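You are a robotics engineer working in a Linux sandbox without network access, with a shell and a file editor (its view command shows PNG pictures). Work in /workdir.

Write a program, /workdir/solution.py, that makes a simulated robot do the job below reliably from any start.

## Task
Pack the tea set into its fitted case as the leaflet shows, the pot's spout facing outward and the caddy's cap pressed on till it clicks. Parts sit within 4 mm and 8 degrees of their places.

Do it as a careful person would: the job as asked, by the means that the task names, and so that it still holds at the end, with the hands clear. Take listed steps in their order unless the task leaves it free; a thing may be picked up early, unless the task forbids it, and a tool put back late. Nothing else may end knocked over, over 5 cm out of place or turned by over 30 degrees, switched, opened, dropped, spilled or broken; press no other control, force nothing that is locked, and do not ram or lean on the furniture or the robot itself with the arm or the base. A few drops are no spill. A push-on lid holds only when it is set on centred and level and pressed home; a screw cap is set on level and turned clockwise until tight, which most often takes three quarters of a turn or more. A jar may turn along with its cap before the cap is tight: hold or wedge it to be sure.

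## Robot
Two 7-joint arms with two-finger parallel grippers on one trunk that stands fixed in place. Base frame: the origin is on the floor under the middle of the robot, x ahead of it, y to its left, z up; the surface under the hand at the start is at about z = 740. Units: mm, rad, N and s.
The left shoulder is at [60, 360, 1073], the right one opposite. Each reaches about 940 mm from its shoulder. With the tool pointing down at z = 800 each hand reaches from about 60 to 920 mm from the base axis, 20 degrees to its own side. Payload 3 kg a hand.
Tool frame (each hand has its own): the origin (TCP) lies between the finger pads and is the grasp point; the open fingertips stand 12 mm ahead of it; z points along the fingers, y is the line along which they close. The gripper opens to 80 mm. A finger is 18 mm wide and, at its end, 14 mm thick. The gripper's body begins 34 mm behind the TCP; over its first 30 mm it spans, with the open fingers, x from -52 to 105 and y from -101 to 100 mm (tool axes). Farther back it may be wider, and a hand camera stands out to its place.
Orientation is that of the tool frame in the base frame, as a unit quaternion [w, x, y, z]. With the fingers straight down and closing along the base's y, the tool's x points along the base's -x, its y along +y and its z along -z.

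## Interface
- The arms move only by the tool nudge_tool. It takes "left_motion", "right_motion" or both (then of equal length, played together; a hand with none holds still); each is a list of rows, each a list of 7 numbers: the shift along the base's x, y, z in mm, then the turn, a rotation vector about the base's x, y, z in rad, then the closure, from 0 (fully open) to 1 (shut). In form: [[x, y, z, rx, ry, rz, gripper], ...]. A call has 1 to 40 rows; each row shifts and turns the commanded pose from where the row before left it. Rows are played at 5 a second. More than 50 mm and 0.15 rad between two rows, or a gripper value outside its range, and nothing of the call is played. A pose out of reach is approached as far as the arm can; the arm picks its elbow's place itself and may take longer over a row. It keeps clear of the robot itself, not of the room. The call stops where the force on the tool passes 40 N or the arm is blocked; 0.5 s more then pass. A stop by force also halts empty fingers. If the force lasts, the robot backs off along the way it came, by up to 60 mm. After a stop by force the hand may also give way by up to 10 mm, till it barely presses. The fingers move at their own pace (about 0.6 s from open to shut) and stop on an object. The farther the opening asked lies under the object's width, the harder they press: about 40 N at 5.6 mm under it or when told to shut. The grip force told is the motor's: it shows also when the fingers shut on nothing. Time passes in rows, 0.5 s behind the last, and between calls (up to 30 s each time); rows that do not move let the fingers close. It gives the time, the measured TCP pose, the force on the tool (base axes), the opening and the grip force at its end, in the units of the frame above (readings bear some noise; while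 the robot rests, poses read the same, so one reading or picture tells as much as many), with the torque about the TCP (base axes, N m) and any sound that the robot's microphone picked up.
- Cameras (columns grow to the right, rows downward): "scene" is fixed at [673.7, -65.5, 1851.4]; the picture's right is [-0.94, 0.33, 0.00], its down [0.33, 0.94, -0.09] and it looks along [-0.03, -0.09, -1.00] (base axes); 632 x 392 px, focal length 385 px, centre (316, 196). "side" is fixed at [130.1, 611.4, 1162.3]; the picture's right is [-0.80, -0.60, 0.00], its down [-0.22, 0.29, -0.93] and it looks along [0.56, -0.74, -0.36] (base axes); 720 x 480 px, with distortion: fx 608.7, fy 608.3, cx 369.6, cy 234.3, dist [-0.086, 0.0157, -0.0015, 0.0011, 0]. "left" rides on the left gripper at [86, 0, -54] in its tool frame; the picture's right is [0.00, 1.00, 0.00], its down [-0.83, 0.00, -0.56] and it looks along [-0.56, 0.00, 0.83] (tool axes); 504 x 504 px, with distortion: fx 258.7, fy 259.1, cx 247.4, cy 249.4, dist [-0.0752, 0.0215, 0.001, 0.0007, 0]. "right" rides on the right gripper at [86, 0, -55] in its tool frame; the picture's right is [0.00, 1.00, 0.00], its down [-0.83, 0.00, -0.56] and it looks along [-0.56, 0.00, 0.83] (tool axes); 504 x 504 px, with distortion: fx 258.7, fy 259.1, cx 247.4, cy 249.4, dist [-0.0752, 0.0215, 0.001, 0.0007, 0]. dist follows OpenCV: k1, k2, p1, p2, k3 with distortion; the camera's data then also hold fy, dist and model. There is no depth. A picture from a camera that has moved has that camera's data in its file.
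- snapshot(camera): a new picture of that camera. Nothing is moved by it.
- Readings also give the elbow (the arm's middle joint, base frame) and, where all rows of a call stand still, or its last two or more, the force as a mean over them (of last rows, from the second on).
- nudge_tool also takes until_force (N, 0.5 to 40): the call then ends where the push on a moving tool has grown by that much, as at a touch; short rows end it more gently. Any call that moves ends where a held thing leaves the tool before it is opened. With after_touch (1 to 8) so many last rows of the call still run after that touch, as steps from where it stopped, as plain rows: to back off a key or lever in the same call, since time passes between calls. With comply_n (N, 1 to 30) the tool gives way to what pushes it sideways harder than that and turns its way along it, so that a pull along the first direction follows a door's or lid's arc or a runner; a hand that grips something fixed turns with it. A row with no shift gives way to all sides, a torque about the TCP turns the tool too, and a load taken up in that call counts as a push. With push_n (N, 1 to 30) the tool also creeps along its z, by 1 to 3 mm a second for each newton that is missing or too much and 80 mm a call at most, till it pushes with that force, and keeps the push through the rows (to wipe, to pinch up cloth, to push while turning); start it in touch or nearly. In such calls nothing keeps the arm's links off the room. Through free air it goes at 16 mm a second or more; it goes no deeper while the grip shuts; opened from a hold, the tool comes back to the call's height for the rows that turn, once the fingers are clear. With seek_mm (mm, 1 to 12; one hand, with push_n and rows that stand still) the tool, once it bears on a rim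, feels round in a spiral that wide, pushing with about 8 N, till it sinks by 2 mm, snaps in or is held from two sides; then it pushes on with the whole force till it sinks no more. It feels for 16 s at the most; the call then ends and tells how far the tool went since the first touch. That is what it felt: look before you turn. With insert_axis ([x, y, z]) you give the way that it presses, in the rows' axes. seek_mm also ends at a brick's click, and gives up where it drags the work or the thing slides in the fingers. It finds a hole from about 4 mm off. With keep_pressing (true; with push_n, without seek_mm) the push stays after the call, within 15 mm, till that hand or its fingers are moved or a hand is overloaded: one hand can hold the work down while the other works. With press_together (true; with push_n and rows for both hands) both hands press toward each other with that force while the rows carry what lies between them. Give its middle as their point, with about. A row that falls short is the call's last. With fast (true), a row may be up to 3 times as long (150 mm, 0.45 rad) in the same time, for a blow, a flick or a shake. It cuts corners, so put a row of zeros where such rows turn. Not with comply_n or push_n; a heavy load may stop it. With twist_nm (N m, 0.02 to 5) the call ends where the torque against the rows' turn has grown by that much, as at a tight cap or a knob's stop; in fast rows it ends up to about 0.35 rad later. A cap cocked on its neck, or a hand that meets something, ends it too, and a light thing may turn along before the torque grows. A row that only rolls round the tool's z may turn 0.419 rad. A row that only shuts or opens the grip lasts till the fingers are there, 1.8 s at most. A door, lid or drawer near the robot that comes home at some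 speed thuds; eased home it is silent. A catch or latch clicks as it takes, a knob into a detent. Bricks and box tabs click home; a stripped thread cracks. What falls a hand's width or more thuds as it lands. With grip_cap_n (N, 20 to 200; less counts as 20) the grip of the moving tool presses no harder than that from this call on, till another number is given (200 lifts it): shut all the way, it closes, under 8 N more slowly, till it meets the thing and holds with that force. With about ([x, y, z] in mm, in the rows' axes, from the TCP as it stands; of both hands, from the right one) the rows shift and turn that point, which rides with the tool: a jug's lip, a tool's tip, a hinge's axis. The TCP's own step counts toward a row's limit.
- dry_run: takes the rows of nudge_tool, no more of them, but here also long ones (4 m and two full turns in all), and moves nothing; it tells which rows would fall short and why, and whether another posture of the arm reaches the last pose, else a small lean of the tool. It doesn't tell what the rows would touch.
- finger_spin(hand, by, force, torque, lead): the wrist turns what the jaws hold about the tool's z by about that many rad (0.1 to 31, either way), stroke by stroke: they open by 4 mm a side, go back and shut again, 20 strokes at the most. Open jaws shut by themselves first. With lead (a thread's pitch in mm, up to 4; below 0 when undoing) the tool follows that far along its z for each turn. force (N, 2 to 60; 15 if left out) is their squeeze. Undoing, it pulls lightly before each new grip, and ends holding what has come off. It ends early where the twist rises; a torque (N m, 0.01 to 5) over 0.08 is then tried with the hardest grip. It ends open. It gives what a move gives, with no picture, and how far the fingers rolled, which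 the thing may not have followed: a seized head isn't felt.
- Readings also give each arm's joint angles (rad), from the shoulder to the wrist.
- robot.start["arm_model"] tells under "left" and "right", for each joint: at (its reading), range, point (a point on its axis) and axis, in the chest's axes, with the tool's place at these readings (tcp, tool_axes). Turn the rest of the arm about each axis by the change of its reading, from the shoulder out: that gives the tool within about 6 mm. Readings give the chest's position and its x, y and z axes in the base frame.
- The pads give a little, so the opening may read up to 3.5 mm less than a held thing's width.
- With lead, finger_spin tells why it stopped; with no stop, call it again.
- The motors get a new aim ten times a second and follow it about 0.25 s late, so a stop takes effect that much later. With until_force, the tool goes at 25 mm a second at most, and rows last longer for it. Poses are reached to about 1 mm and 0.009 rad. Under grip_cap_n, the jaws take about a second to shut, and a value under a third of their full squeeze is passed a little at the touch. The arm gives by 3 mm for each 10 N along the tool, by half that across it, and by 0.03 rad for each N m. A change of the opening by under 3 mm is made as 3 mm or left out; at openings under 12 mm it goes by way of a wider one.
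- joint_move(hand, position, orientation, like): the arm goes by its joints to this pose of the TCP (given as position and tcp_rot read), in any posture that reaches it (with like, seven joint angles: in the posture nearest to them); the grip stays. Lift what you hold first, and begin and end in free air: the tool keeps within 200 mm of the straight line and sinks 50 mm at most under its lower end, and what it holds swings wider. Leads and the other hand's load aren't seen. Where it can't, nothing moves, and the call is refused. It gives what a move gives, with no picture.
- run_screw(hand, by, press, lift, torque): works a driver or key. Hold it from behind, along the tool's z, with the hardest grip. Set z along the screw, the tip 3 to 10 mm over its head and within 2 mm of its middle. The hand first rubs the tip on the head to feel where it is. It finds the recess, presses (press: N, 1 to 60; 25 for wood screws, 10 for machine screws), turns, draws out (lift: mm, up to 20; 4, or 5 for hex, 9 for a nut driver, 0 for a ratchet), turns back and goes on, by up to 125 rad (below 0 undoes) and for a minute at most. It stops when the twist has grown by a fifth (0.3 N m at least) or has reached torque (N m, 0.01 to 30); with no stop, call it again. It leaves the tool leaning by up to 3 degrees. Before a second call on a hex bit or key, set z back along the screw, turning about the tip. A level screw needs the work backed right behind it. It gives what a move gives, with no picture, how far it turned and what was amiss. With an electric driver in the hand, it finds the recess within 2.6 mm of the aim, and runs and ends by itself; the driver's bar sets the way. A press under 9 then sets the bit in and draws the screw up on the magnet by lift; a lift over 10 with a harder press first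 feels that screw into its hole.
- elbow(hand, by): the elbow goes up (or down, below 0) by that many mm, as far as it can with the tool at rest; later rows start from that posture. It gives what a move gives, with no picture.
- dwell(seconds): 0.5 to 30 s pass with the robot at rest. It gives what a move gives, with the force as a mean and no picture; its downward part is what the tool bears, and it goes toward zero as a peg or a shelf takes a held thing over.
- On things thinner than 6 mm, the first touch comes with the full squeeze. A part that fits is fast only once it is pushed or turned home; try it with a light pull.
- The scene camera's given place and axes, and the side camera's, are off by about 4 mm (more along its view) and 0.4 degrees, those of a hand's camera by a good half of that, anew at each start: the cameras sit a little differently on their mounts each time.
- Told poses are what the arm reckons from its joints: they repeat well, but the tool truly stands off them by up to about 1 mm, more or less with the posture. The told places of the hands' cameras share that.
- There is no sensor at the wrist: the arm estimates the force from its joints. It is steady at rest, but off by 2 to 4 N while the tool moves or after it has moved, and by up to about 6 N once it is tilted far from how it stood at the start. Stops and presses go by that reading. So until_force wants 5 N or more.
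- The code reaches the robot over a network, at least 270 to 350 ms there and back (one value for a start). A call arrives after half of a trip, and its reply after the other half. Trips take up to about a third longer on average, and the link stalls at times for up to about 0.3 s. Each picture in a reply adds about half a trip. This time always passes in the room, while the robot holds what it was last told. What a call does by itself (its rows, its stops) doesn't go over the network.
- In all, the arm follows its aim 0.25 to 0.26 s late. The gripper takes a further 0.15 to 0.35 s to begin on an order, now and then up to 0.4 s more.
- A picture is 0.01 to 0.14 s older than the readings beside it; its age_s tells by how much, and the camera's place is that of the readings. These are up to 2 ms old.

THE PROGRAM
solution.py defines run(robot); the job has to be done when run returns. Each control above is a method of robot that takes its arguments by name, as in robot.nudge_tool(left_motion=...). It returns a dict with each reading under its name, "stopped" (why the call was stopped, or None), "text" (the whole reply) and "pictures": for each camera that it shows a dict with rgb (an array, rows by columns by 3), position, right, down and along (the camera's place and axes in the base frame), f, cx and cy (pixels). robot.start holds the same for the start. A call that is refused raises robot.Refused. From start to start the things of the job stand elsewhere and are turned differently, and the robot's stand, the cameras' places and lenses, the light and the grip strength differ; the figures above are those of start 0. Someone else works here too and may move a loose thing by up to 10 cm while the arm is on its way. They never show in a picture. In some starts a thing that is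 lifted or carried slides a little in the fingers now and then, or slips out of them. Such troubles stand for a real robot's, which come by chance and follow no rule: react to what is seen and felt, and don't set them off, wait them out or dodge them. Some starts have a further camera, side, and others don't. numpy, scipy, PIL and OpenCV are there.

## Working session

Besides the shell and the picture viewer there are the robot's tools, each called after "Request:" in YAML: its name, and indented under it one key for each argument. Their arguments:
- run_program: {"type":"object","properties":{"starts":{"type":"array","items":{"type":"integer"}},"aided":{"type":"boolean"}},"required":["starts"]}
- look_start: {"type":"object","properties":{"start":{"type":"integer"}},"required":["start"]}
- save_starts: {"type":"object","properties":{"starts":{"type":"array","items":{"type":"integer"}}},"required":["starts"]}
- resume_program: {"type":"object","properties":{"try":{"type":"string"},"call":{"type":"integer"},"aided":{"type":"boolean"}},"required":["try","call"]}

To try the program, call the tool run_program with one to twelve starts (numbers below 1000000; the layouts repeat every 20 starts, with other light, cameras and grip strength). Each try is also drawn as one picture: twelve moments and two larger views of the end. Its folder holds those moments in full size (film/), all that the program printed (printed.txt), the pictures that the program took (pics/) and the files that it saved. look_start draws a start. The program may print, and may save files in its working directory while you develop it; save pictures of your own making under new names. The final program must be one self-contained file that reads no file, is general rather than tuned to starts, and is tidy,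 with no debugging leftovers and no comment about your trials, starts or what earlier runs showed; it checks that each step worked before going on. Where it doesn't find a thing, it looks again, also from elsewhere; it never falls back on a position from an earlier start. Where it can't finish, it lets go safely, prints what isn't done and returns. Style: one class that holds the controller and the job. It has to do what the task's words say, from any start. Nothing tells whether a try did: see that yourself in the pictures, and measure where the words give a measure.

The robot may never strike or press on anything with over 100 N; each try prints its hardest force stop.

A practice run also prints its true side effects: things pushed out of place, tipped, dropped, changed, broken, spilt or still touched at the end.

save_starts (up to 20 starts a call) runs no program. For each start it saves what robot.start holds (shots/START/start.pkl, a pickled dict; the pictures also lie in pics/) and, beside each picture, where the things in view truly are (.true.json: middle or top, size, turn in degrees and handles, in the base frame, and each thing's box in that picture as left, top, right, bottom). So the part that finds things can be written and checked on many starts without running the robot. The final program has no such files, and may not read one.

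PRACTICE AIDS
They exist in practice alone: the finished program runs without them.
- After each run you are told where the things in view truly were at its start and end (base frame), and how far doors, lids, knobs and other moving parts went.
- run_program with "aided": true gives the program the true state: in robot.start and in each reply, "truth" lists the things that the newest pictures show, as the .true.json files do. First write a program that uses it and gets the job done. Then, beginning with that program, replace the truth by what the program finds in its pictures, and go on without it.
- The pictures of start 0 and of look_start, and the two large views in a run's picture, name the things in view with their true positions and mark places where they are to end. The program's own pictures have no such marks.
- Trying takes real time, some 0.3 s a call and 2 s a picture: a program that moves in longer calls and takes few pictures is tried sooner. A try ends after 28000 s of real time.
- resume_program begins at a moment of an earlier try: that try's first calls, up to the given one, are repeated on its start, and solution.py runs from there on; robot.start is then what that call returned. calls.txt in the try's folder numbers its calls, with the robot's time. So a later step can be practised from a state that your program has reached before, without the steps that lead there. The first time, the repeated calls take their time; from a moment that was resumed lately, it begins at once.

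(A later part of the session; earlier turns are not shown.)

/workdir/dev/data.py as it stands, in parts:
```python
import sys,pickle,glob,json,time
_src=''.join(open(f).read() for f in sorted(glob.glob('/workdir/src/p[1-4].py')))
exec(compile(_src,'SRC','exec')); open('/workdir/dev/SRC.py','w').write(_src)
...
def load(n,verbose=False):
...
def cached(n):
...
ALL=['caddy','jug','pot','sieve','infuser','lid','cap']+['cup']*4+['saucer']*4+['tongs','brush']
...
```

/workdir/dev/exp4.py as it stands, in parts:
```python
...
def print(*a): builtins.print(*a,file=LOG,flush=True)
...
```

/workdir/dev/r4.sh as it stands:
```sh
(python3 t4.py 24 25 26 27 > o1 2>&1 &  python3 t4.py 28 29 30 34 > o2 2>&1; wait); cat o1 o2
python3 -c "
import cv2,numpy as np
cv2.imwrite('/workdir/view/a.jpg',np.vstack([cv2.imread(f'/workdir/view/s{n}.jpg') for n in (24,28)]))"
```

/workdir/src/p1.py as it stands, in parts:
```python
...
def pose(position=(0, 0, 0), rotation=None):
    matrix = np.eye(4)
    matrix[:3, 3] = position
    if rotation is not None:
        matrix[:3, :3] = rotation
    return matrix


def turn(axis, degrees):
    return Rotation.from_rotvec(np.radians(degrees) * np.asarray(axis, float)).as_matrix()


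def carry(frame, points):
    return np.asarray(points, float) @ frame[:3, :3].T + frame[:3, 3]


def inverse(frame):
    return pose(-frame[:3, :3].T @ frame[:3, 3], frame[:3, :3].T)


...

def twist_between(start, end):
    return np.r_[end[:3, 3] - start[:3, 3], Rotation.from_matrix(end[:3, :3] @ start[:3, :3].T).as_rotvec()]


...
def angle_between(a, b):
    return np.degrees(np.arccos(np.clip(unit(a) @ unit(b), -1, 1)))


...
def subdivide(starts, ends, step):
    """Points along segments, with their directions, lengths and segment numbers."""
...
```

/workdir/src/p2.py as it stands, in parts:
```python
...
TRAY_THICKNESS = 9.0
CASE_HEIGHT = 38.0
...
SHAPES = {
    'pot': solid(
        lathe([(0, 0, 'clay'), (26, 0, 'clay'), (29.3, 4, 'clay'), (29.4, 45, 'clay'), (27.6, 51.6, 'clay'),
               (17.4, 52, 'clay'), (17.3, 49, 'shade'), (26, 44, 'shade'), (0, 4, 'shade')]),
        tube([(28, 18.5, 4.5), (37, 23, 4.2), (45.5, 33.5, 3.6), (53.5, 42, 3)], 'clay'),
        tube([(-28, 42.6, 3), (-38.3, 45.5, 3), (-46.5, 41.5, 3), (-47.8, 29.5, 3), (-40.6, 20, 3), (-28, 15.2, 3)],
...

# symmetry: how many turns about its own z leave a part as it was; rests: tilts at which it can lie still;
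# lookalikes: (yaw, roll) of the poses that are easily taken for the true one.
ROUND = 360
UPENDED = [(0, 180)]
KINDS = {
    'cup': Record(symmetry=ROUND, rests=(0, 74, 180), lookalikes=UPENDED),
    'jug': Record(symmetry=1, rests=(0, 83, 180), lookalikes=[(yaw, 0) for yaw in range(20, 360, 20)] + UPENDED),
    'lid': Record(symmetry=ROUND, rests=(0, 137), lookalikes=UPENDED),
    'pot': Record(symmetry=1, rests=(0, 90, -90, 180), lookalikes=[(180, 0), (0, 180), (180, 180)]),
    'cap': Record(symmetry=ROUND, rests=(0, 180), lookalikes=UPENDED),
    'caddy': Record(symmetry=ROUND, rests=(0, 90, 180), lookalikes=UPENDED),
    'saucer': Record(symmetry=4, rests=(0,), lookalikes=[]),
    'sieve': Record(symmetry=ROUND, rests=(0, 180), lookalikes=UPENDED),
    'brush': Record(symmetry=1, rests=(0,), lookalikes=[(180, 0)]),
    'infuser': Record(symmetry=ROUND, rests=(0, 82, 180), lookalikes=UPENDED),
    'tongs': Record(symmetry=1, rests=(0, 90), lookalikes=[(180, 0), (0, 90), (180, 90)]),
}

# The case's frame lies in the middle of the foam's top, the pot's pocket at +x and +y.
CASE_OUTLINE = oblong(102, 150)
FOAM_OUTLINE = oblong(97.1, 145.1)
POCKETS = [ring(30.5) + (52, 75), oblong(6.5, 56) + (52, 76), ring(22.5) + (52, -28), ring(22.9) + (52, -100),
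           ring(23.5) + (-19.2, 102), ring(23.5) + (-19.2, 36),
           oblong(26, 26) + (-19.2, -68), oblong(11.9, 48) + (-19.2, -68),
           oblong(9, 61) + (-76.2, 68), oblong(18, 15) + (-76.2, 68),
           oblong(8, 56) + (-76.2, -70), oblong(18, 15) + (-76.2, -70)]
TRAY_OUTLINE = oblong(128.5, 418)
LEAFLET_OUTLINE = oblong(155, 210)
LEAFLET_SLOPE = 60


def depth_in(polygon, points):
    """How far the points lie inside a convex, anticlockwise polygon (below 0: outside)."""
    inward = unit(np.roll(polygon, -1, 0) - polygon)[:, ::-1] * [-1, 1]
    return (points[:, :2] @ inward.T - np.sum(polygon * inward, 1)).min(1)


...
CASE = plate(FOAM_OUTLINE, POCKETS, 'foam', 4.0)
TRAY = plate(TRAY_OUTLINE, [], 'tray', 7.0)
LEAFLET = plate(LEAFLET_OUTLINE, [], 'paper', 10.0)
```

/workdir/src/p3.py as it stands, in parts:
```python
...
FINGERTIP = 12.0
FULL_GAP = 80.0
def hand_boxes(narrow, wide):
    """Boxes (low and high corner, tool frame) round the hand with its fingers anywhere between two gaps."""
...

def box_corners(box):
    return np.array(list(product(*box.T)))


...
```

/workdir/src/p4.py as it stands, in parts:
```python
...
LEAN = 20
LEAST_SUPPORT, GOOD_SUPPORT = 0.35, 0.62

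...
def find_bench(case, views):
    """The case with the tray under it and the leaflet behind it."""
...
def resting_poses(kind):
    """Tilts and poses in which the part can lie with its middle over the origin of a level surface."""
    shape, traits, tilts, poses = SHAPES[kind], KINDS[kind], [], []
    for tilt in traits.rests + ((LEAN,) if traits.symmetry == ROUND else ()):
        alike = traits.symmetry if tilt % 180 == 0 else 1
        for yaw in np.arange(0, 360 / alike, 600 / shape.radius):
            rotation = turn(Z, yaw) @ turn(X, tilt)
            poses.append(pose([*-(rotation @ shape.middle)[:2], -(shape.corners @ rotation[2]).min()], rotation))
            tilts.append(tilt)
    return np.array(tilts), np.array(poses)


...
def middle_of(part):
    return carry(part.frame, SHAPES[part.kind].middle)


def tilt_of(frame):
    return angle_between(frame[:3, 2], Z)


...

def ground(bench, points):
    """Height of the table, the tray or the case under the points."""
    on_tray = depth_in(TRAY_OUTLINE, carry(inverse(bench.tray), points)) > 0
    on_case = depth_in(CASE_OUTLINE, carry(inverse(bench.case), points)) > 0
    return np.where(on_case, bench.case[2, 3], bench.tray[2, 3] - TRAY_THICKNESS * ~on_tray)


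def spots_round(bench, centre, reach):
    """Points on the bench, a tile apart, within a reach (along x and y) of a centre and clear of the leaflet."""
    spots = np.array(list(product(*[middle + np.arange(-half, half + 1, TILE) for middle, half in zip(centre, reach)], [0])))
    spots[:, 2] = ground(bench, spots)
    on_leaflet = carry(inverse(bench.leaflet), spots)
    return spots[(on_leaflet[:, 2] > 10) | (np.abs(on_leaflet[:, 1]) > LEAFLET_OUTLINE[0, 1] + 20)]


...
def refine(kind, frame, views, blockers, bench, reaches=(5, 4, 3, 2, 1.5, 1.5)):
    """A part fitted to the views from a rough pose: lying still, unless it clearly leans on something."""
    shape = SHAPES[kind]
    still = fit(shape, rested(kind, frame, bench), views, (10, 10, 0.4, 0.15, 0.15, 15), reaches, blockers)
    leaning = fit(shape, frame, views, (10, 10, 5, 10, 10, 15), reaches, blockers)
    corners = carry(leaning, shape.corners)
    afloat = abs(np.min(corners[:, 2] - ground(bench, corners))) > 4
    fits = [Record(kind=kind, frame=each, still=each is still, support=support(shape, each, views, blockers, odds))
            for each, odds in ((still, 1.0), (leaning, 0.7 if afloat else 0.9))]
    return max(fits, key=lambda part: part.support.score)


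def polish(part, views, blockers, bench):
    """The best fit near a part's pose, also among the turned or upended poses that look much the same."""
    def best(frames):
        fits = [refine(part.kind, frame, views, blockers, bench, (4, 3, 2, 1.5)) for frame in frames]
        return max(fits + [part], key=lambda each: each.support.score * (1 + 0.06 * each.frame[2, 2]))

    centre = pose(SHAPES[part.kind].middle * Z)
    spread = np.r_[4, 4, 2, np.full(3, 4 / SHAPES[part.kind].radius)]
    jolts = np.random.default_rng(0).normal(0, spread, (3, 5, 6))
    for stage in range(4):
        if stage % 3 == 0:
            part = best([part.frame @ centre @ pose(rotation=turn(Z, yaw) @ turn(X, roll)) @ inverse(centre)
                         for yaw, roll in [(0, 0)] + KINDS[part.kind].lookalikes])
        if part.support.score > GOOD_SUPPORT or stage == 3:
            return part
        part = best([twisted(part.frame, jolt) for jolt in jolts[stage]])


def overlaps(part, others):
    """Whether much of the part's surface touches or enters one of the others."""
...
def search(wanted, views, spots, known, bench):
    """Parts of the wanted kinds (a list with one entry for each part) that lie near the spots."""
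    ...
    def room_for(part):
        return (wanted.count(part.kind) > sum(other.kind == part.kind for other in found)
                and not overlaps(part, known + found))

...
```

```bash
cd /workdir
cat > solution.py <<'E'
def run(robot):
    def show(r): print({k:v for k,v in r.items() if k not in('pictures','text')} if 'left_position' not in r else [k for k in r if not k.startswith(('left','right'))], repr(r['text'][:700]))
    p=robot.start['right_position']
    d=lambda x,y,z,rz=0:[x,y,z,0,0,rz,0]
    show(robot.dry_run(right_motion=[d(600-p[0],-300-p[1],800-p[2])]))
    show(robot.dry_run(right_motion=[d(600-p[0],-300-p[1],800-p[2]),d(350,0,0),d(-350,0,0)]))
    show(robot.dry_run(right_motion=[d(600-p[0],-300-p[1],800-p[2]),d(0,0,0,-1.5),d(0,0,0,-1.5)]))
    show(robot.dry_run(right_motion=[d(480-p[0],65-p[1],1000-p[2])]))
E
```

```text
(no output)
```

Request:
run_program:
  starts: [0]
  aided: true

```text
start 0: the program ran to its end; ended at 1 s after 4 calls; force stops 0; side effects: none; picture: runs/007_start0/film.png
truly, at the start (base frame, mm): small clay pot middle [778.0, 90.0, 775.0], turned 31.0 degrees; steel infuser middle [762.0, 208.0, 768.0], turned -157.0 degrees; clay pot lid middle [678.0, 50.0, 761.0], turned -90.0 degrees; pale green serving jug middle [765.0, -355.0, 778.0], turned -90.0 degrees; bamboo sieve middle [685.0, -525.0, 760.0], turned -90.0 degrees; blue tea caddy middle [770.0, -558.0, 779.0], turned 150.0 degrees; pale green tasting cup middle [675.0, 140.0, 767.0], turned -90.0 degrees; pale green tasting cup middle [685.0, 225.0, 767.0], turned -90.0 degrees; pale green tasting cup middle [680.0, -355.0, 767.0], turned -90.0 degrees; pale green tasting cup middle [685.0, -440.0, 767.0], turned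 -90.0 degrees; square bamboo saucer middle [595.0, 55.0, 753.0], turned -96.0 degrees; square bamboo saucer middle [590.0, 140.0, 753.0], turned -92.0 degrees; square bamboo saucer middle [568.0, 231.0, 753.0], turned -17.0 degrees; square bamboo saucer middle [595.0, -355.0, 753.0], turned -84.0 degrees; bamboo tongs middle [615.0, -481.0, 756.0], turned -90.0 degrees; bamboo pot brush middle [572.0, -480.0, 756.0], turned -90.0 degrees
truly, at the end (base frame, mm): small clay pot middle [778.0, 90.0, 775.0], turned 31.0 degrees; steel infuser middle [762.0, 208.0, 768.0], turned -157.0 degrees; clay pot lid middle [678.0, 50.0, 761.0], turned -90.0 degrees; pale green serving jug middle [765.0, -355.0, 778.0], turned -90.0 degrees; bamboo sieve middle [685.0, -525.0, 760.0], turned -90.0 degrees; blue tea caddy middle [770.0, -558.0, 779.0], turned 150.0 degrees; pale green tasting cup middle [675.0, 140.0, 767.0], turned -90.0 degrees; pale green tasting cup middle [685.0, 225.0, 767.0], turned -90.0 degrees; pale green tasting cup middle [680.0, -355.0, 767.0], turned -90.0 degrees; pale green tasting cup middle [685.0, -440.0, 767.0], turned -90.0 degrees; square bamboo saucer middle [595.0, 55.0, 753.0], turned -96.0 degrees; square bamboo saucer middle [590.0, 140.0, 753.0], turned -92.0 degrees; square bamboo saucer middle [568.0, 231.0, 753.0], turned -17.0 degrees; square bamboo saucer middle [595.0, -355.0, 753.0], turned -84.0 degrees; bamboo tongs middle [615.0, -481.0, 756.0], turned -90.0 degrees; bamboo pot brush middle [572.0, -480.0, 756.0], turned -90.0 degrees
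'centre': [778.0, 90.0, 775.0], 'size': [106.0, 59.0, 52.0], 'yaw': 31.0, 'tilt': 0, 'foot_top_z': [749.0, 801.0]}, {'name': 'steel infuser', 'centre': [762.0, 208.0, 768.0], 'size': [41.0, 41.0, 38.0], 'yaw': -157.0, 'tilt': 0, 'foot_top_z': [749.0, 787.0]}, {'name': 'clay pot lid', 'centre': [678.0, 50.0, 761.0], 'size': [42.0, 42.0, 24.0], 'yaw': -90.0, 'tilt': 0, 'foot_top_z': [749.0, 773.0]}, {'name': 'pale green serving jug', 'centre': [765.0, -355.0, 778.0], 'size': [50.0, 50.0, 58.0], 'yaw': -90.0, 'tilt': 0, 'foot_top_z': [749.0, 807.0]}, {'name': 'bamboo sieve', 'centre': [685.0, -525.0, 760.0], 'size': [54.0, 54.0, 22.0], 'yaw': -90.0, 'tilt': 0, 'foot_top_z': [749.0, 771.0]}, {'name': 'blue tea caddy', 'centre': [770.0, -558.0, 779.0], 'size': [44.0, 44.0, 60.0], 'yaw': 150.0, 'tilt': 0, 'foot_top_z': [749.0, 809.0]}, {'name': 'pale green tasting cup', 'centre': [675.0, 140.0, 767.0], 'size': [50.0, 50.0, 36.0], 'yaw': -90.0, 'tilt': 0, 'foot_top_z': [749.0, 785.0]}, {'name': 'pale green tasting cup', 'centre': [685.0, 225.0, 767.0], 'size': [50.0, 50.0, 36.0], 'yaw': -90.0, 'tilt': 0, 'foot_top_z': [749.0, 785.0]}, {'name': 'pale green tasting cup', 'centre': [680.0, -355.0, 767.0], 'size': [50.0, 50.0, 36.0], 'yaw': -90.0, 'tilt': 0, 'foot_top_z': [749.0, 785.0]}, {'name': 'pale green tasting cup', 'centre': [685.0, -440.0, 767.0], 'size': [50.0, 50.0, 36.0], 'yaw': -90.0, 'tilt': 0, 'foot_top_z': [749.0, 785.0]}, {'name': 'square bamboo saucer', 'centre': [595.0, 55.0, 753.0], 'size': [50.0, 50.0, 8.0], 'yaw': -96.0, 'tilt': 0, 'foot_top_z': [749.0, 757.0]}, {'name': 'square bamboo saucer', 'centre': [590.0, 140.0, 753.0], 'size': [50.0, 50.0, 8.0], 'yaw': -92.0, 'tilt': 0, 'foot_top_z': [749.0, 757.0]}, {'name': 'square bamboo saucer', 'centre': [568.0, 231.0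, 753.0], 'size': [50.0, 50.0, 8.0], 'yaw': -17.0, 'tilt': 0, 'foot_top_z': [749.0, 757.0]}, {'name': 'square bamboo saucer', 'centre': [595.0, -355.0, 753.0], 'size': [50.0, 50.0, 8.0], 'yaw': -84.0, 'tilt': 0, 'foot_top_z': [749.0, 757.0]}, {'name': 'bamboo tongs', 'centre': [615.0, -481.0, 756.0], 'size': [120.0, 16.0, 15.0], 'yaw': -90.0, 'tilt': 0, 'foot_top_z': [749.0, 764.0]}, {'name': 'bamboo pot brush', 'centre': [572.0, -480.0, 756.0], 'size': [110.0, 14.0, 15.0], 'yaw': -90.0, 'tilt': 0, 'foot_top_z': [749.0, 764.0]}]} 'right hand would fall short: row 1 (row 1: the arm would meet the other arm; short by 94.0 mm and 0.0 rad; no clear posture reaches the last pose from here)'
```

```bash
cd /workdir; python3 - <<'E'
import re
for l in open('runs/007_start0/printed.txt'): print(re.sub(r"'truth': \[.*\]\}\]","T",l)[:900])
E
```

```text
{'stopped': None, 'every row is in reach': '', T} 'every row is in reach'

{'stopped': None, 'right hand would fall short': 'row 2, 3 (row 2: the arm is stretched; short by 88.0 mm and 0.0 rad; another posture of the arm reaches the last pose)', T} 'right hand would fall short: row 2, 3 (row 2: the arm is stretched; short by 88.0 mm and 0.0 rad; another posture of the arm reaches the last pose)'

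{'stopped': None, 'right hand would fall short': 'row 3 (row 3: joint 7 at its end (1 is at the shoulder); short by 1.0 mm and 0.227 rad; another posture of the arm reaches the last pose)', T} 'right hand would fall short: row 3 (row 3: joint 7 at its end (1 is at the shoulder); short by 1.0 mm and 0.227 rad; another posture of the arm reaches the last pose)'

{'stopped': None, 'right hand would fall short': 'row 1 (row 1: the arm would meet the other arm; short by 94.0 mm and 0.0 rad; no clear posture reaches the last pose from here)', T} 'right hand would fall short: row 1 (row 1: the arm would meet the other arm; short by 94.0 mm and 0.0 rad; no clear posture reaches the last pose from here)'
```

```bash
cd /workdir; python3 - <<'E'
p='/workdir/src/p2.py'; s=open(p).read()
a=s.index("# symmetry: how many"); b=s.index("# The case's frame lies")
s=s[:a]+'''ROUND = 360


def traits(hold, reach, rests, symmetry=ROUND, azimuths=range(0, 360, 15), lookalikes=((0, 180),)):
    """What the finder and the hands need to know of a kind of part.

    hold: the height at which the pads take it; reach: how far the fingertips pass that point;
    rests: the tilts at which it lies still; symmetry: how many turns about its z leave it as it was;
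    azimuths: the sides from which it can be taken; lookalikes: (yaw, roll) of poses that look much the same.
    """
    return Record(hold=hold, reach=reach, rests=rests, symmetry=symmetry, azimuths=azimuths, lookalikes=lookalikes)


ACROSS_SPOUT = [side + off for side in (0, 180) for off in (0, -15, 15, -30, 30)]
KINDS = {
    'cup': traits(36, 6.5, (0, 74, 180)),
    'jug': traits(57, 9, (0, 83, 180), 1, ACROSS_SPOUT, [(yaw, 0) for yaw in range(20, 360, 20)] + [(0, 180)]),
    'lid': traits(20, 5, (0, 137)),
    'pot': traits(41, 6, (0, 90, -90, 180), 1, ACROSS_SPOUT, [(180, 0), (0, 180), (180, 180)]),
    'cap': traits(8, 5, (0, 180)),
    'caddy': traits(43, 7, (0, 90, 180)),
    'saucer': traits(5, 2.5, (0,), 4, (0, 90, 180, 270), ()),
    'sieve': traits(18, 3.5, (0, 180)),
    'brush': traits(12, 3, (0,), 1, (0, 180), [(180, 0)]),
    'infuser': traits(34.5, 3.5, (0, 82, 180)),
    'tongs': traits(12, 3, (0, 90), 1, (0, 180), [(180, 0), (0, 90), (180, 90)]),
}

'''+s[b:]
s=s.replace('''

def depth_in(polygon''','''

def step(kind, place, seat, depth, yaw=0, onto=None):
    """A part's place in the case's frame: x and y, the height of its foot and how deep it is let in.

    A part that goes onto another is placed from that one's foot; onto is that one's number in STEPS.
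    """
    return Record(kind=kind, frame=pose((*place, seat), turn(Z, yaw)), depth=depth, onto=onto)


STEPS = [step('caddy', (52, -100), -27, 27), step('jug', (52, -28), -27, 27, -90), step('pot', (52, 75), -27, 27, 90),
         step('sieve', (0, 0), 45, 13, onto=1), step('infuser', (0, 0), 22.3, 29.5, onto=2),
         step('lid', (0, 0), 31, 7, onto=4), step('cap', (0, 0), 47, 13, onto=0),
         step('cup', (-19.2, 102), -27, 27), step('cup', (-19.2, 36), -27, 27),
         step('cup', (0, 0), 8, 28, onto=7), step('cup', (0, 0), 8, 28, onto=8),
         *[step('saucer', (-19.2, -68), -depth, depth) for depth in (27, 19, 11, 3)],
         step('tongs', (-76.2, 68), -11.5, 11.5, -90), step('brush', (-76.2, -70), -11.5, 11.5, -90)]


def depth_in(polygon''')
open(p,'w').write(s)
p='/workdir/src/p4.py'; s=open(p).read()
s=s.replace("for yaw, roll in [(0, 0)] + KINDS[part.kind].lookalikes]","for yaw, roll in [(0, 0), *KINDS[part.kind].lookalikes]]")
s=s.replace("shape, traits, tilts, poses = SHAPES[kind], KINDS[kind], [], []","shape, symmetry, tilts, poses = SHAPES[kind], KINDS[kind].symmetry, [], []").replace("traits.rests + ((LEAN,) if traits.symmetry == ROUND","KINDS[kind].rests + ((LEAN,) if symmetry == ROUND").replace("alike = traits.symmetry","alike = symmetry")
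s=s.replace('''def ground(bench, points):
    """Height of the table, the tray or the case under the points."""
    on_tray = depth_in(TRAY_OUTLINE, carry(inverse(bench.tray), points)) > 0
    on_case = depth_in(CASE_OUTLINE, carry(inverse(bench.case), points)) > 0
    return np.where(on_case, bench.case[2, 3], bench.tray[2, 3] - TRAY_THICKNESS * ~on_tray)
''','''def floor(bench, points):
    """Height of the table or the tray under the points."""
    return bench.tray[2, 3] - TRAY_THICKNESS * (depth_in(TRAY_OUTLINE, carry(inverse(bench.tray), points)) < 0)


def depth_in_case(bench, points):
    return depth_in(CASE_OUTLINE, carry(inverse(bench.case), points))


def ground(bench, points):
    """Height of the table, the tray or the case under the points."""
    return np.where(depth_in_case(bench, points) > 0, bench.case[2, 3], floor(bench, points))
''')
s=s.replace("""                and not overlaps(part, known + found))""","""                and abs(depth_in_case(bench, [middle_of(part)])[0]) > 8 and not overlaps(part, known + found))""")
s=s.replace("LEAST_SUPPORT, GOOD_SUPPORT = 0.35, 0.62","LEAST_SUPPORT, GOOD_SUPPORT = 0.4, 0.62")
s=s.replace("(10, 10, 0.4, 0.15, 0.15, 15)","(10, 10, 0.6, 0.1, 0.1, 15)")
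open(p,'w').write(s)
p='/workdir/src/p1.py'; s=open(p).read()
s=s.replace("def twist_between(","def raised(frame, height):\n    return pose(height * Z) @ frame\n\n\ndef twist_between(")
open(p,'w').write(s)
E
cat > src/p5.py <<'E'
# ---------------------------------------------------------------- planning

SIDES = {'left': 1, 'right': -1}
SHOULDER = np.array([60.0, 360.0])
DOWN = np.diag([-1.0, 1.0, -1.0])
CAMERA_LEAN = 34.2
LONGEST_REACH = 800.0
WIDEST_TWIST = 140.0
PITCHES = (0, -20, 20, -30, 30, -38, 38, -46, 46, -54, 54, -62, 62)
RELEASE = 4.5


def from_shoulder(hand, point):
    return point[:2] - SHOULDER * [1, SIDES[hand]]


def heading_of(hand, tool):
    """The tool's turn about the vertical, and how far that is from the middle of the wrist's range."""
    ahead, aside = from_shoulder(hand, tool[:3, 3])
    middle = np.degrees(np.arctan2(aside, ahead)) - 45 * SIDES[hand]
    _, _, z, w = Rotation.from_matrix(tool[:3, :3] @ DOWN).as_quat()
    twist = (np.degrees(2 * np.arctan2(z, w)) - middle + 180) % 360 - 180
    return middle + twist, twist


def path(hand, start, end, stride, swing=0.12):
    """Tool poses along a straight line, turning the way round that the wrist allows."""
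    def state(tool):
        heading = heading_of(hand, tool)[0]
        lean = Rotation.from_matrix(turn(Z, -heading) @ tool[:3, :3] @ DOWN).as_rotvec()
        return np.r_[tool[:3, 3], np.radians(heading), lean]

    first, change = state(start), state(end) - state(start)
    count = max(np.linalg.norm(change[:3]) / stride, (abs(change[3]) + np.linalg.norm(change[4:])) / swing, 1)
    states = first + np.linspace(0, 1, int(np.ceil(count - 1e-6)) + 1)[1:, None] * change
    return [pose(each[:3], turn(Z, np.degrees(each[3])) @ Rotation.from_rotvec(each[4:]).as_matrix() @ DOWN)
            for each in states]


def looking(camera, tilt, heading, mount):
    """The tool pose that puts its camera at a place, with its view tilted from straight down."""
    rotation = turn(Z, heading) @ turn(Y, CAMERA_LEAN - tilt) @ DOWN
    return pose(camera - rotation @ mount[:3, 3], rotation)


def strain(hand, tool):
    """How awkward a pose is for the arm; infinite where it is out of reach."""
    distance = np.linalg.norm(from_shoulder(hand, carry(tool, -230 * Z)))
    twist, lean = abs(heading_of(hand, tool)[1]), angle_between(tool[:3, 2], -Z)
    if not 200 < distance < LONGEST_REACH or twist > WIDEST_TWIST or lean > 66:
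        return np.inf
    return (max(distance - 640, 0) / 110) ** 2 + (twist / 130) ** 2 + lean / 25


def walls(border, heights):
    corners = np.c_[border, np.zeros(len(border))]
    points = subdivide(corners, np.roll(corners, -1, 0), 4.0)[0]
    return np.vstack([points + height * Z for height in heights])


def obstacles(bench, parts):
    """Points on everything that stands on the table."""
    case = np.vstack([CASE.skin, CASE.points, walls(CASE_OUTLINE, range(0, -int(CASE_HEIGHT), -6))])
    clouds = [carry(bench.case, case), carry(bench.tray, TRAY.points), carry(bench.leaflet, LEAFLET.skin)]
    return np.vstack(clouds + [carry(part.frame, SHAPES[part.kind].skin[::2]) for part in parts])


def clearance(tool, boxes, cloud):
    """The least distance, up to 20, between the points and boxes that ride with the tool."""
    local, least = carry(inverse(tool), cloud), 20.0
    local = local[np.all((local > boxes[:, 0].min(0) - least) & (local < boxes[:, 1].max(0) + least), 1)]
    for low, high in boxes:
        outside = np.maximum(low - local, local - high)
        outside = outside[(outside[:, 0] < least) & (outside[:, 1] < least) & (outside[:, 2] < least)]
        distances = np.linalg.norm(np.maximum(outside, 0), axis=1) + np.minimum(outside.max(1, initial=-99), 0)
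        least = distances.min(initial=least)
    return least


def headroom(tool, boxes, bench):
    """The least height of the boxes over the table and the tray."""
    corners = carry(tool, box_corners(boxes))
    return np.min(corners[:, 2] - floor(bench, corners))


def crowding(tool, boxes, cloud, bench, least):
    """How tight a pose is for the hand; infinite where it has less room than the least."""
    height = headroom(tool, boxes, bench) - angle_between(tool[:3, 2], -Z) / 25
    room = clearance(tool, boxes, cloud) if height > 1 else -1
    return 6 / (room + 1) + 2 / height if room > least else np.inf


def route(hand, start, end, boxes, cloud, bench, stride):
    """Poses that lead up from the start and across to over the end, as low as the way is clear."""
    for height in np.arange(max(start[2, 3], end[2, 3]), 1200, 12):
        first, last = raised(start, height - start[2, 3]), raised(end, height - end[2, 3])
        if all(headroom(tool, boxes, bench) > 12 and clearance(tool, boxes, cloud) > 12
               for tool in [first] + path(hand, first, last, 25, 0.2)):
            return path(hand, start, first, stride / 2) + [first] + path(hand, first, last, stride)
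    raise RuntimeError('no clear way for the hand')


@cache
def grips(kind):
    """Ways to hold a kind of part: the tool's pose in the part's frame and the width between the pads."""
    shape, kept = SHAPES[kind], []
    for azimuth, pitch, deeper in product(KINDS[kind].azimuths, PITCHES, (0, 4)):
        rotation = turn(Z, azimuth) @ turn(Y, pitch) @ DOWN
        tool = pose(KINDS[kind].hold * Z + (KINDS[kind].reach + deeper - FINGERTIP) * rotation[:, 2], rotation)
        local = carry(inverse(tool), np.vstack([shape.skin, shape.corners]))
        width = 2 * np.abs(local[(np.abs(local[:, 0]) < 9) & (np.abs(local[:, 2] - 1.5) < 10.5), 1]).max()
        if clearance(tool, hand_boxes(width + 6, width + 6), shape.skin) > 2:
            kept.append(Record(tool=tool, width=width, azimuth=azimuth, pitch=pitch, deeper=deeper,
                               cost=(4 - deeper) / 8 + (abs((azimuth + 90) % 180 - 90) / 60 if kind in ('pot', 'jug') else 0)))
    return kept


def levelled(part):
    """The part's frame; a round part's is spun about its axis till its y lies level."""
    if KINDS[part.kind].symmetry != ROUND or tilt_of(part.frame) < 3:
        return part.frame
    return part.frame @ pose(rotation=turn(Z, np.degrees(np.arctan2(part.frame[2, 1], part.frame[2, 0]))))


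def pick_options(part, cloud, bench):
    """The grips for which there is room round the part, with the hand, the opening and the cost of each."""
    for grip in grips(part.kind):
        tool = part.frame @ grip.tool
        hands = [hand for hand in SIDES if strain(hand, tool) < np.inf]
        if hands and abs(tool[2, 1]) < 0.45:
            for play, fear in ((16, 0), (9, 1.5)):
                opening = min(grip.width + play, FULL_GAP)
                boxes = hand_boxes(grip.width, opening)
                cost = crowding(tool, boxes, cloud, bench, 2)
                if cost < np.inf and clearance(raised(tool, 22), boxes, cloud) > 2:
                    cost += grip.cost + fear + 6 * abs(tool[2, 1])
                    yield from (Record(hand=hand, grip=grip, pick=tool, opening=opening, cost=cost + strain(hand, tool))
                                for hand in hands)
                    break


def letting_go(tool, width, cloud, bench):
    """The least height over a pose at which the fingers have room to open, and its cost."""
    for drop in (0, 1.5, 3, 4.5):
        cost = crowding(raised(tool, drop), hand_boxes(width - 1, width + RELEASE), cloud, bench, 0.3)
        if cost < np.inf:
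            return drop, min(cost, 3) + drop / 2
    return 0, np.inf


def plans(picks, goals, cloud, bench):
    """Picks paired with the goals that their grips allow, the best first; goals(grip) gives (frame, cost)."""
    costs, paired = {}, []
    for pick in picks:
        for goal, extra in goals(pick.grip):
            tool = goal @ pick.grip.tool
            key = (pick.hand, *np.round(tool[:3].ravel(), 2))
            if key not in costs:
                costs[key] = strain(pick.hand, tool)
                if costs[key] < np.inf:
                    costs[key] += letting_go(tool, pick.grip.width, cloud, bench)[1]
            if costs[key] < np.inf:
                swing = abs(heading_of(pick.hand, tool)[0] - heading_of(pick.hand, pick.pick)[0]) / 300
                paired.append(Record(**{**vars(pick), 'cost': pick.cost + costs[key] + extra + swing}, goal=goal, place=tool))
    return sorted(paired, key=lambda plan: plan.cost)


def spins(kind, goal, count=24):
    """The goal in each of up to count turns about its own z that leave the part as it was."""
    count = min(KINDS[kind].symmetry, count)
    return [goal @ pose(rotation=turn(Z, 360 * k / count)) for k in range(count)]


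def free_spots(part, goal, cloud, bench):
    """A few level, open places to set a part down on its way to a goal, each with its cost."""
    spots = spots_round(bench, bench.tray[:2, 3] - (55, 0), (162, 486))
    radius = np.linalg.norm(SHAPES[part.kind].corners[:, :2], axis=1).max()
    room = cKDTree(cloud[:, :2]).query(spots[:, :2])[0] - radius
    reach = np.linalg.norm([from_shoulder(hand, goal[:3, 3]) for hand in SIDES], axis=1)
    taker = list(SIDES)[np.argmin(reach)]
    chosen = []
    for spot, free in zip(spots, room):
        if free > 18 and depth_in_case(bench, [spot])[0] < 0:
            far = max(np.linalg.norm(from_shoulder(taker, spot)) - 660, 0)
            chosen.append((spot, 40 / min(free, 60) + (far / 50) ** 2 + np.linalg.norm(spot - middle_of(part)) / 250))
    return sorted(chosen, key=lambda each: each[1])[:6]


def set_down_goals(kind, spots, tilt, grip):
    """Poses of a part at the spots, tilted about the line along which the grip closes, with their costs."""
    for (spot, cost), yaw, side in product(spots, range(0, 360, 45), {-tilt, tilt}):
        rotation = turn(Z, yaw) @ turn(Y, side) @ turn(Z, -grip.azimuth)
        yield pose(spot - Z * (SHAPES[kind].corners @ rotation[2]).min(), rotation), cost


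E
python3 - <<'E'
p='/workdir/src/p3.py'; s=open(p).read()
s=s.replace('''def box_corners(box):
    return np.array(list(product(*box.T)))''','''def box_corners(boxes):
    return np.asarray(boxes)[..., list(product((0, 1), repeat=3)), range(3)].reshape(-1, 3)''')
open(p,'w').write(s)
p='/workdir/dev/data.py'; s=open(p).read()
s=s.replace("p[1-4].py","p[1-5].py")
open(p,'w').write(s)
E
cd dev; cat > t9.py <<'E'
from data import *
import os
for n in map(int,sys.argv[1:]):
    d=cached(n); bench=find_bench(d.case,d.views)
    f=f'found{n}.pkl'
    if not os.path.exists(f): pickle.dump(search(ALL,[v for v in d.views if v.tag=='survey'],spots_round(bench,d.case[:2,3]-[30,0],(270,580)),[],bench),open(f,'wb'))
    F=pickle.load(open(f,'rb')); done=[]; print('==',n,d.case[:2,3])
    for st in STEPS:
        t=time.time(); part=min([p for p in F if p.kind==st.kind and not any(p is q for q in done)],key=lambda p:np.linalg.norm(middle_of(p)-d.case[:3,3]))
        goal=(d.case if st.onto is None else pose(done[st.onto].frame[:3,3]))@st.frame
        cloud=obstacles(bench,[p for p in F if p is not part]); part.frame=levelled(part)
        picks=list(pick_options(part,cloud,bench)); t1=time.time()-t
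        P=plans([p for p in picks if abs(p.grip.pitch)<=20],lambda g:[(x,0) for x in spins(st.kind,goal)],cloud,bench); tag=''
        if not P:
            spots=free_spots(part,goal,cloud,bench); tag='RELAY'
            P=plans(sorted(picks,key=lambda p:p.cost)[:12],lambda g:set_down_goals(st.kind,spots,0,g),cloud,bench)
        if P:
            p=P[0]; print(st.kind.ljust(7),tag,len(picks),p.hand[0],'c%.1f/%.1f'%(p.cost,min(q.cost for q in picks)),'pitch',p.grip.pitch,'deep',p.grip.deeper,'w%.0f o%.0f'%(p.grip.width,p.opening),'head %.0f %.0f'%(heading_of(p.hand,p.pick)[0],heading_of(p.hand,p.place)[0]),'drop',letting_go(p.place,p.grip.width,cloud,bench)[0],'%.1fs %.1fs'%(t1,time.time()-t),p.goal[:3,3] if tag else '')
        else: print(st.kind,'NONE',len(picks))
        part.frame=goal; done.append(part)
E
(python3 t9.py 29 > o1 2>&1 & python3 t9.py 26 > o2 2>&1; wait); cat o1 o2
```

```text
== 29 [ 674.47 -148.47]
caddy    201 r c4.3/1.9 pitch 20 deep 0 w44 o60 head 91 105 drop 0 0.8s 1.0s 
jug      122 r c1.5/0.9 pitch 0 deep 4 w50 o66 head 89 90 drop 0 0.5s 0.6s 
pot      97 l c5.6/1.5 pitch 0 deep 0 w59 o75 head -181 -90 drop 0 0.4s 0.4s 
sieve    214 r c2.5/0.7 pitch 0 deep 4 w54 o70 head 75 75 drop 0 1.0s 1.3s 
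infuser  185 l c6.5/1.4 pitch 0 deep 0 w41 o57 head -44 -45 drop 0 0.9s 1.2s 
lid      64 r c3.1/1.1 pitch 0 deep 0 w13 o29 head 74 75 drop 0 0.7s 0.9s 
cap      7 r c6.8/3.7 pitch 0 deep 0 w45 o61 head 45 45 drop 0 0.5s 0.5s 
cup      187 r c2.9/0.4 pitch 0 deep 0 w50 o66 head 50 30 drop 0 1.3s 1.9s 
cup      485 l c3.9/0.4 pitch 0 deep 0 w50 o66 head -83 -90 drop 0 0.8s 2.1s 
cup      320 r c3.4/0.4 pitch 0 deep 0 w50 o66 head 47 45 drop 0 0.7s 1.3s 
cup      374 l c4.6/0.5 pitch 0 deep 0 w50 o66 head -76 -75 drop 0 0.6s 1.1s 
saucer NONE 0
saucer   2 r c5.7/3.3 pitch 0 deep 0 w50 o66 head 96 0 drop 0 0.0s 0.0s 
saucer   6 r c4.7/1.9 pitch 0 deep 0 w50 o66 head -2 0 drop 0 0.0s 0.1s 
saucer  RELAY 3 l c4.8/2.2 pitch 0 deep 0 w50 o66 head -128 -90 drop 0 0.0s 0.1s [462.55 155.84 741.07]
tongs    20 r c6.1/0.9 pitch 0 deep 0 w14 o30 head -32 90 drop 3 0.1s 0.1s 
brush    14 r c6.1/1.6 pitch 0 deep 0 w14 o30 head 90 90 drop 3 0.1s 0.1s 
== 26 [ 573.22 -100.41]
caddy    350 r c1.4/0.4 pitch 0 deep 4 w44 o60 head 47 45 drop 0 1.0s 1.4s 
jug      110 r c0.9/0.5 pitch 0 deep 4 w50 o66 head 89 90 drop 0 0.5s 0.5s 
pot      122 l c2.0/0.4 pitch 0 deep 0 w59 o75 head -26 -90 drop 0 0.4s 0.5s 
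sieve    245 r c2.3/0.5 pitch 0 deep 4 w54 o70 head 21 45 drop 0 1.0s 1.3s 
infuser RELAY 8 l c9.6/3.1 pitch 62 deep 4 w41 o57 head -180 -135 drop 0 0.4s 0.6s [363.06 169.75 741.19]
lid      72 l c1.8/0.9 pitch 0 deep 0 w13 o29 head -74 -75 drop 0 0.8s 1.0s 
cap      15 r c4.8/1.7 pitch 0 deep 0 w45 o61 head 30 30 drop 0 0.5s 0.5s 
cup      204 r c2.8/0.4 pitch 0 deep 0 w50 o66 head 84 105 drop 0 1.4s 2.4s 
cup      572 l c2.7/0.4 pitch 0 deep 0 w50 o66 head -86 -90 drop 0 0.9s 2.5s 
cup      357 r c3.3/0.4 pitch 0 deep 0 w50 o66 head 51 60 drop 0 0.8s 1.3s 
cup      29 l c8.3/1.1 pitch -20 deep 4 w50 o66 head 89 -60 drop 0 0.1s 0.3s 
saucer NONE 0
saucer NONE 0
saucer   7 l c6.0/3.0 pitch 0 deep 0 w50 o66 head -96 -180 drop 0 0.0s 0.1s 
saucer   6 r c4.6/1.9 pitch 0 deep 0 w50 o66 head 57 -0 drop 0 0.0s 0.1s 
tongs    14 r c6.1/1.4 pitch 0 deep 0 w14 o30 head 90 90 drop 3 0.1s 0.1s 
brush    15 r c6.1/1.6 pitch 0 deep 0 w14 o30 head 90 90 drop 3 0.1s 0.1s 
```

```bash
cd /workdir/dev; cat > t10.py <<'E'
from data import *
n=26; d=cached(n); bench=find_bench(d.case,d.views); F=pickle.load(open(f'found{n}.pkl','rb'))
for part in F:
    if part.kind=='saucer':
        cloud=obstacles(bench,[p for p in F if p.kind in('saucer','tongs','brush') and p is not part])
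        print(part.frame[:3,3],tilt_of(part.frame),bench.tray[2,3],floor(bench,[part.frame[:3,3]]))
        for g in grips('saucer'):
            if g.pitch==0 and g.deeper==0:
                T=part.frame@g.tool; b=hand_boxes(g.width,g.width+16); print('  ',g.azimuth,'%.1f %.1f %.1f'%(headroom(T,b,bench),clearance(T,b,cloud),clearance(raised(T,22),b,cloud)))
E
python3 t10.py
```

```text
[334.36 290.7  740.49] 0.008586578824127193 750.194938912172 [741.19]
   0 1.8 20.0 20.0
   90 1.8 20.0 20.0
   180 1.8 20.0 20.0
   270 1.8 20.0 20.0
[ 495.82 -305.7   749.62] 0.006044723869799309 750.194938912172 [750.19]
   0 1.9 -3.7 4.1
   90 1.9 2.0 20.0
   180 1.9 -3.7 4.1
   270 1.9 2.0 20.0
[494.92 104.74 749.38] 0.000879319297176805 750.194938912172 [750.19]
   0 1.7 -4.1 3.8
   90 1.7 1.6 20.0
   180 1.7 -4.1 3.8
   270 1.7 1.6 20.0
[501.01 290.03 749.93] 0.011975420272537483 750.194938912172 [750.19]
   0 2.2 2.1 20.0
   90 2.2 2.9 20.0
   180 2.2 2.1 20.0
   270 2.2 2.9 20.0
```

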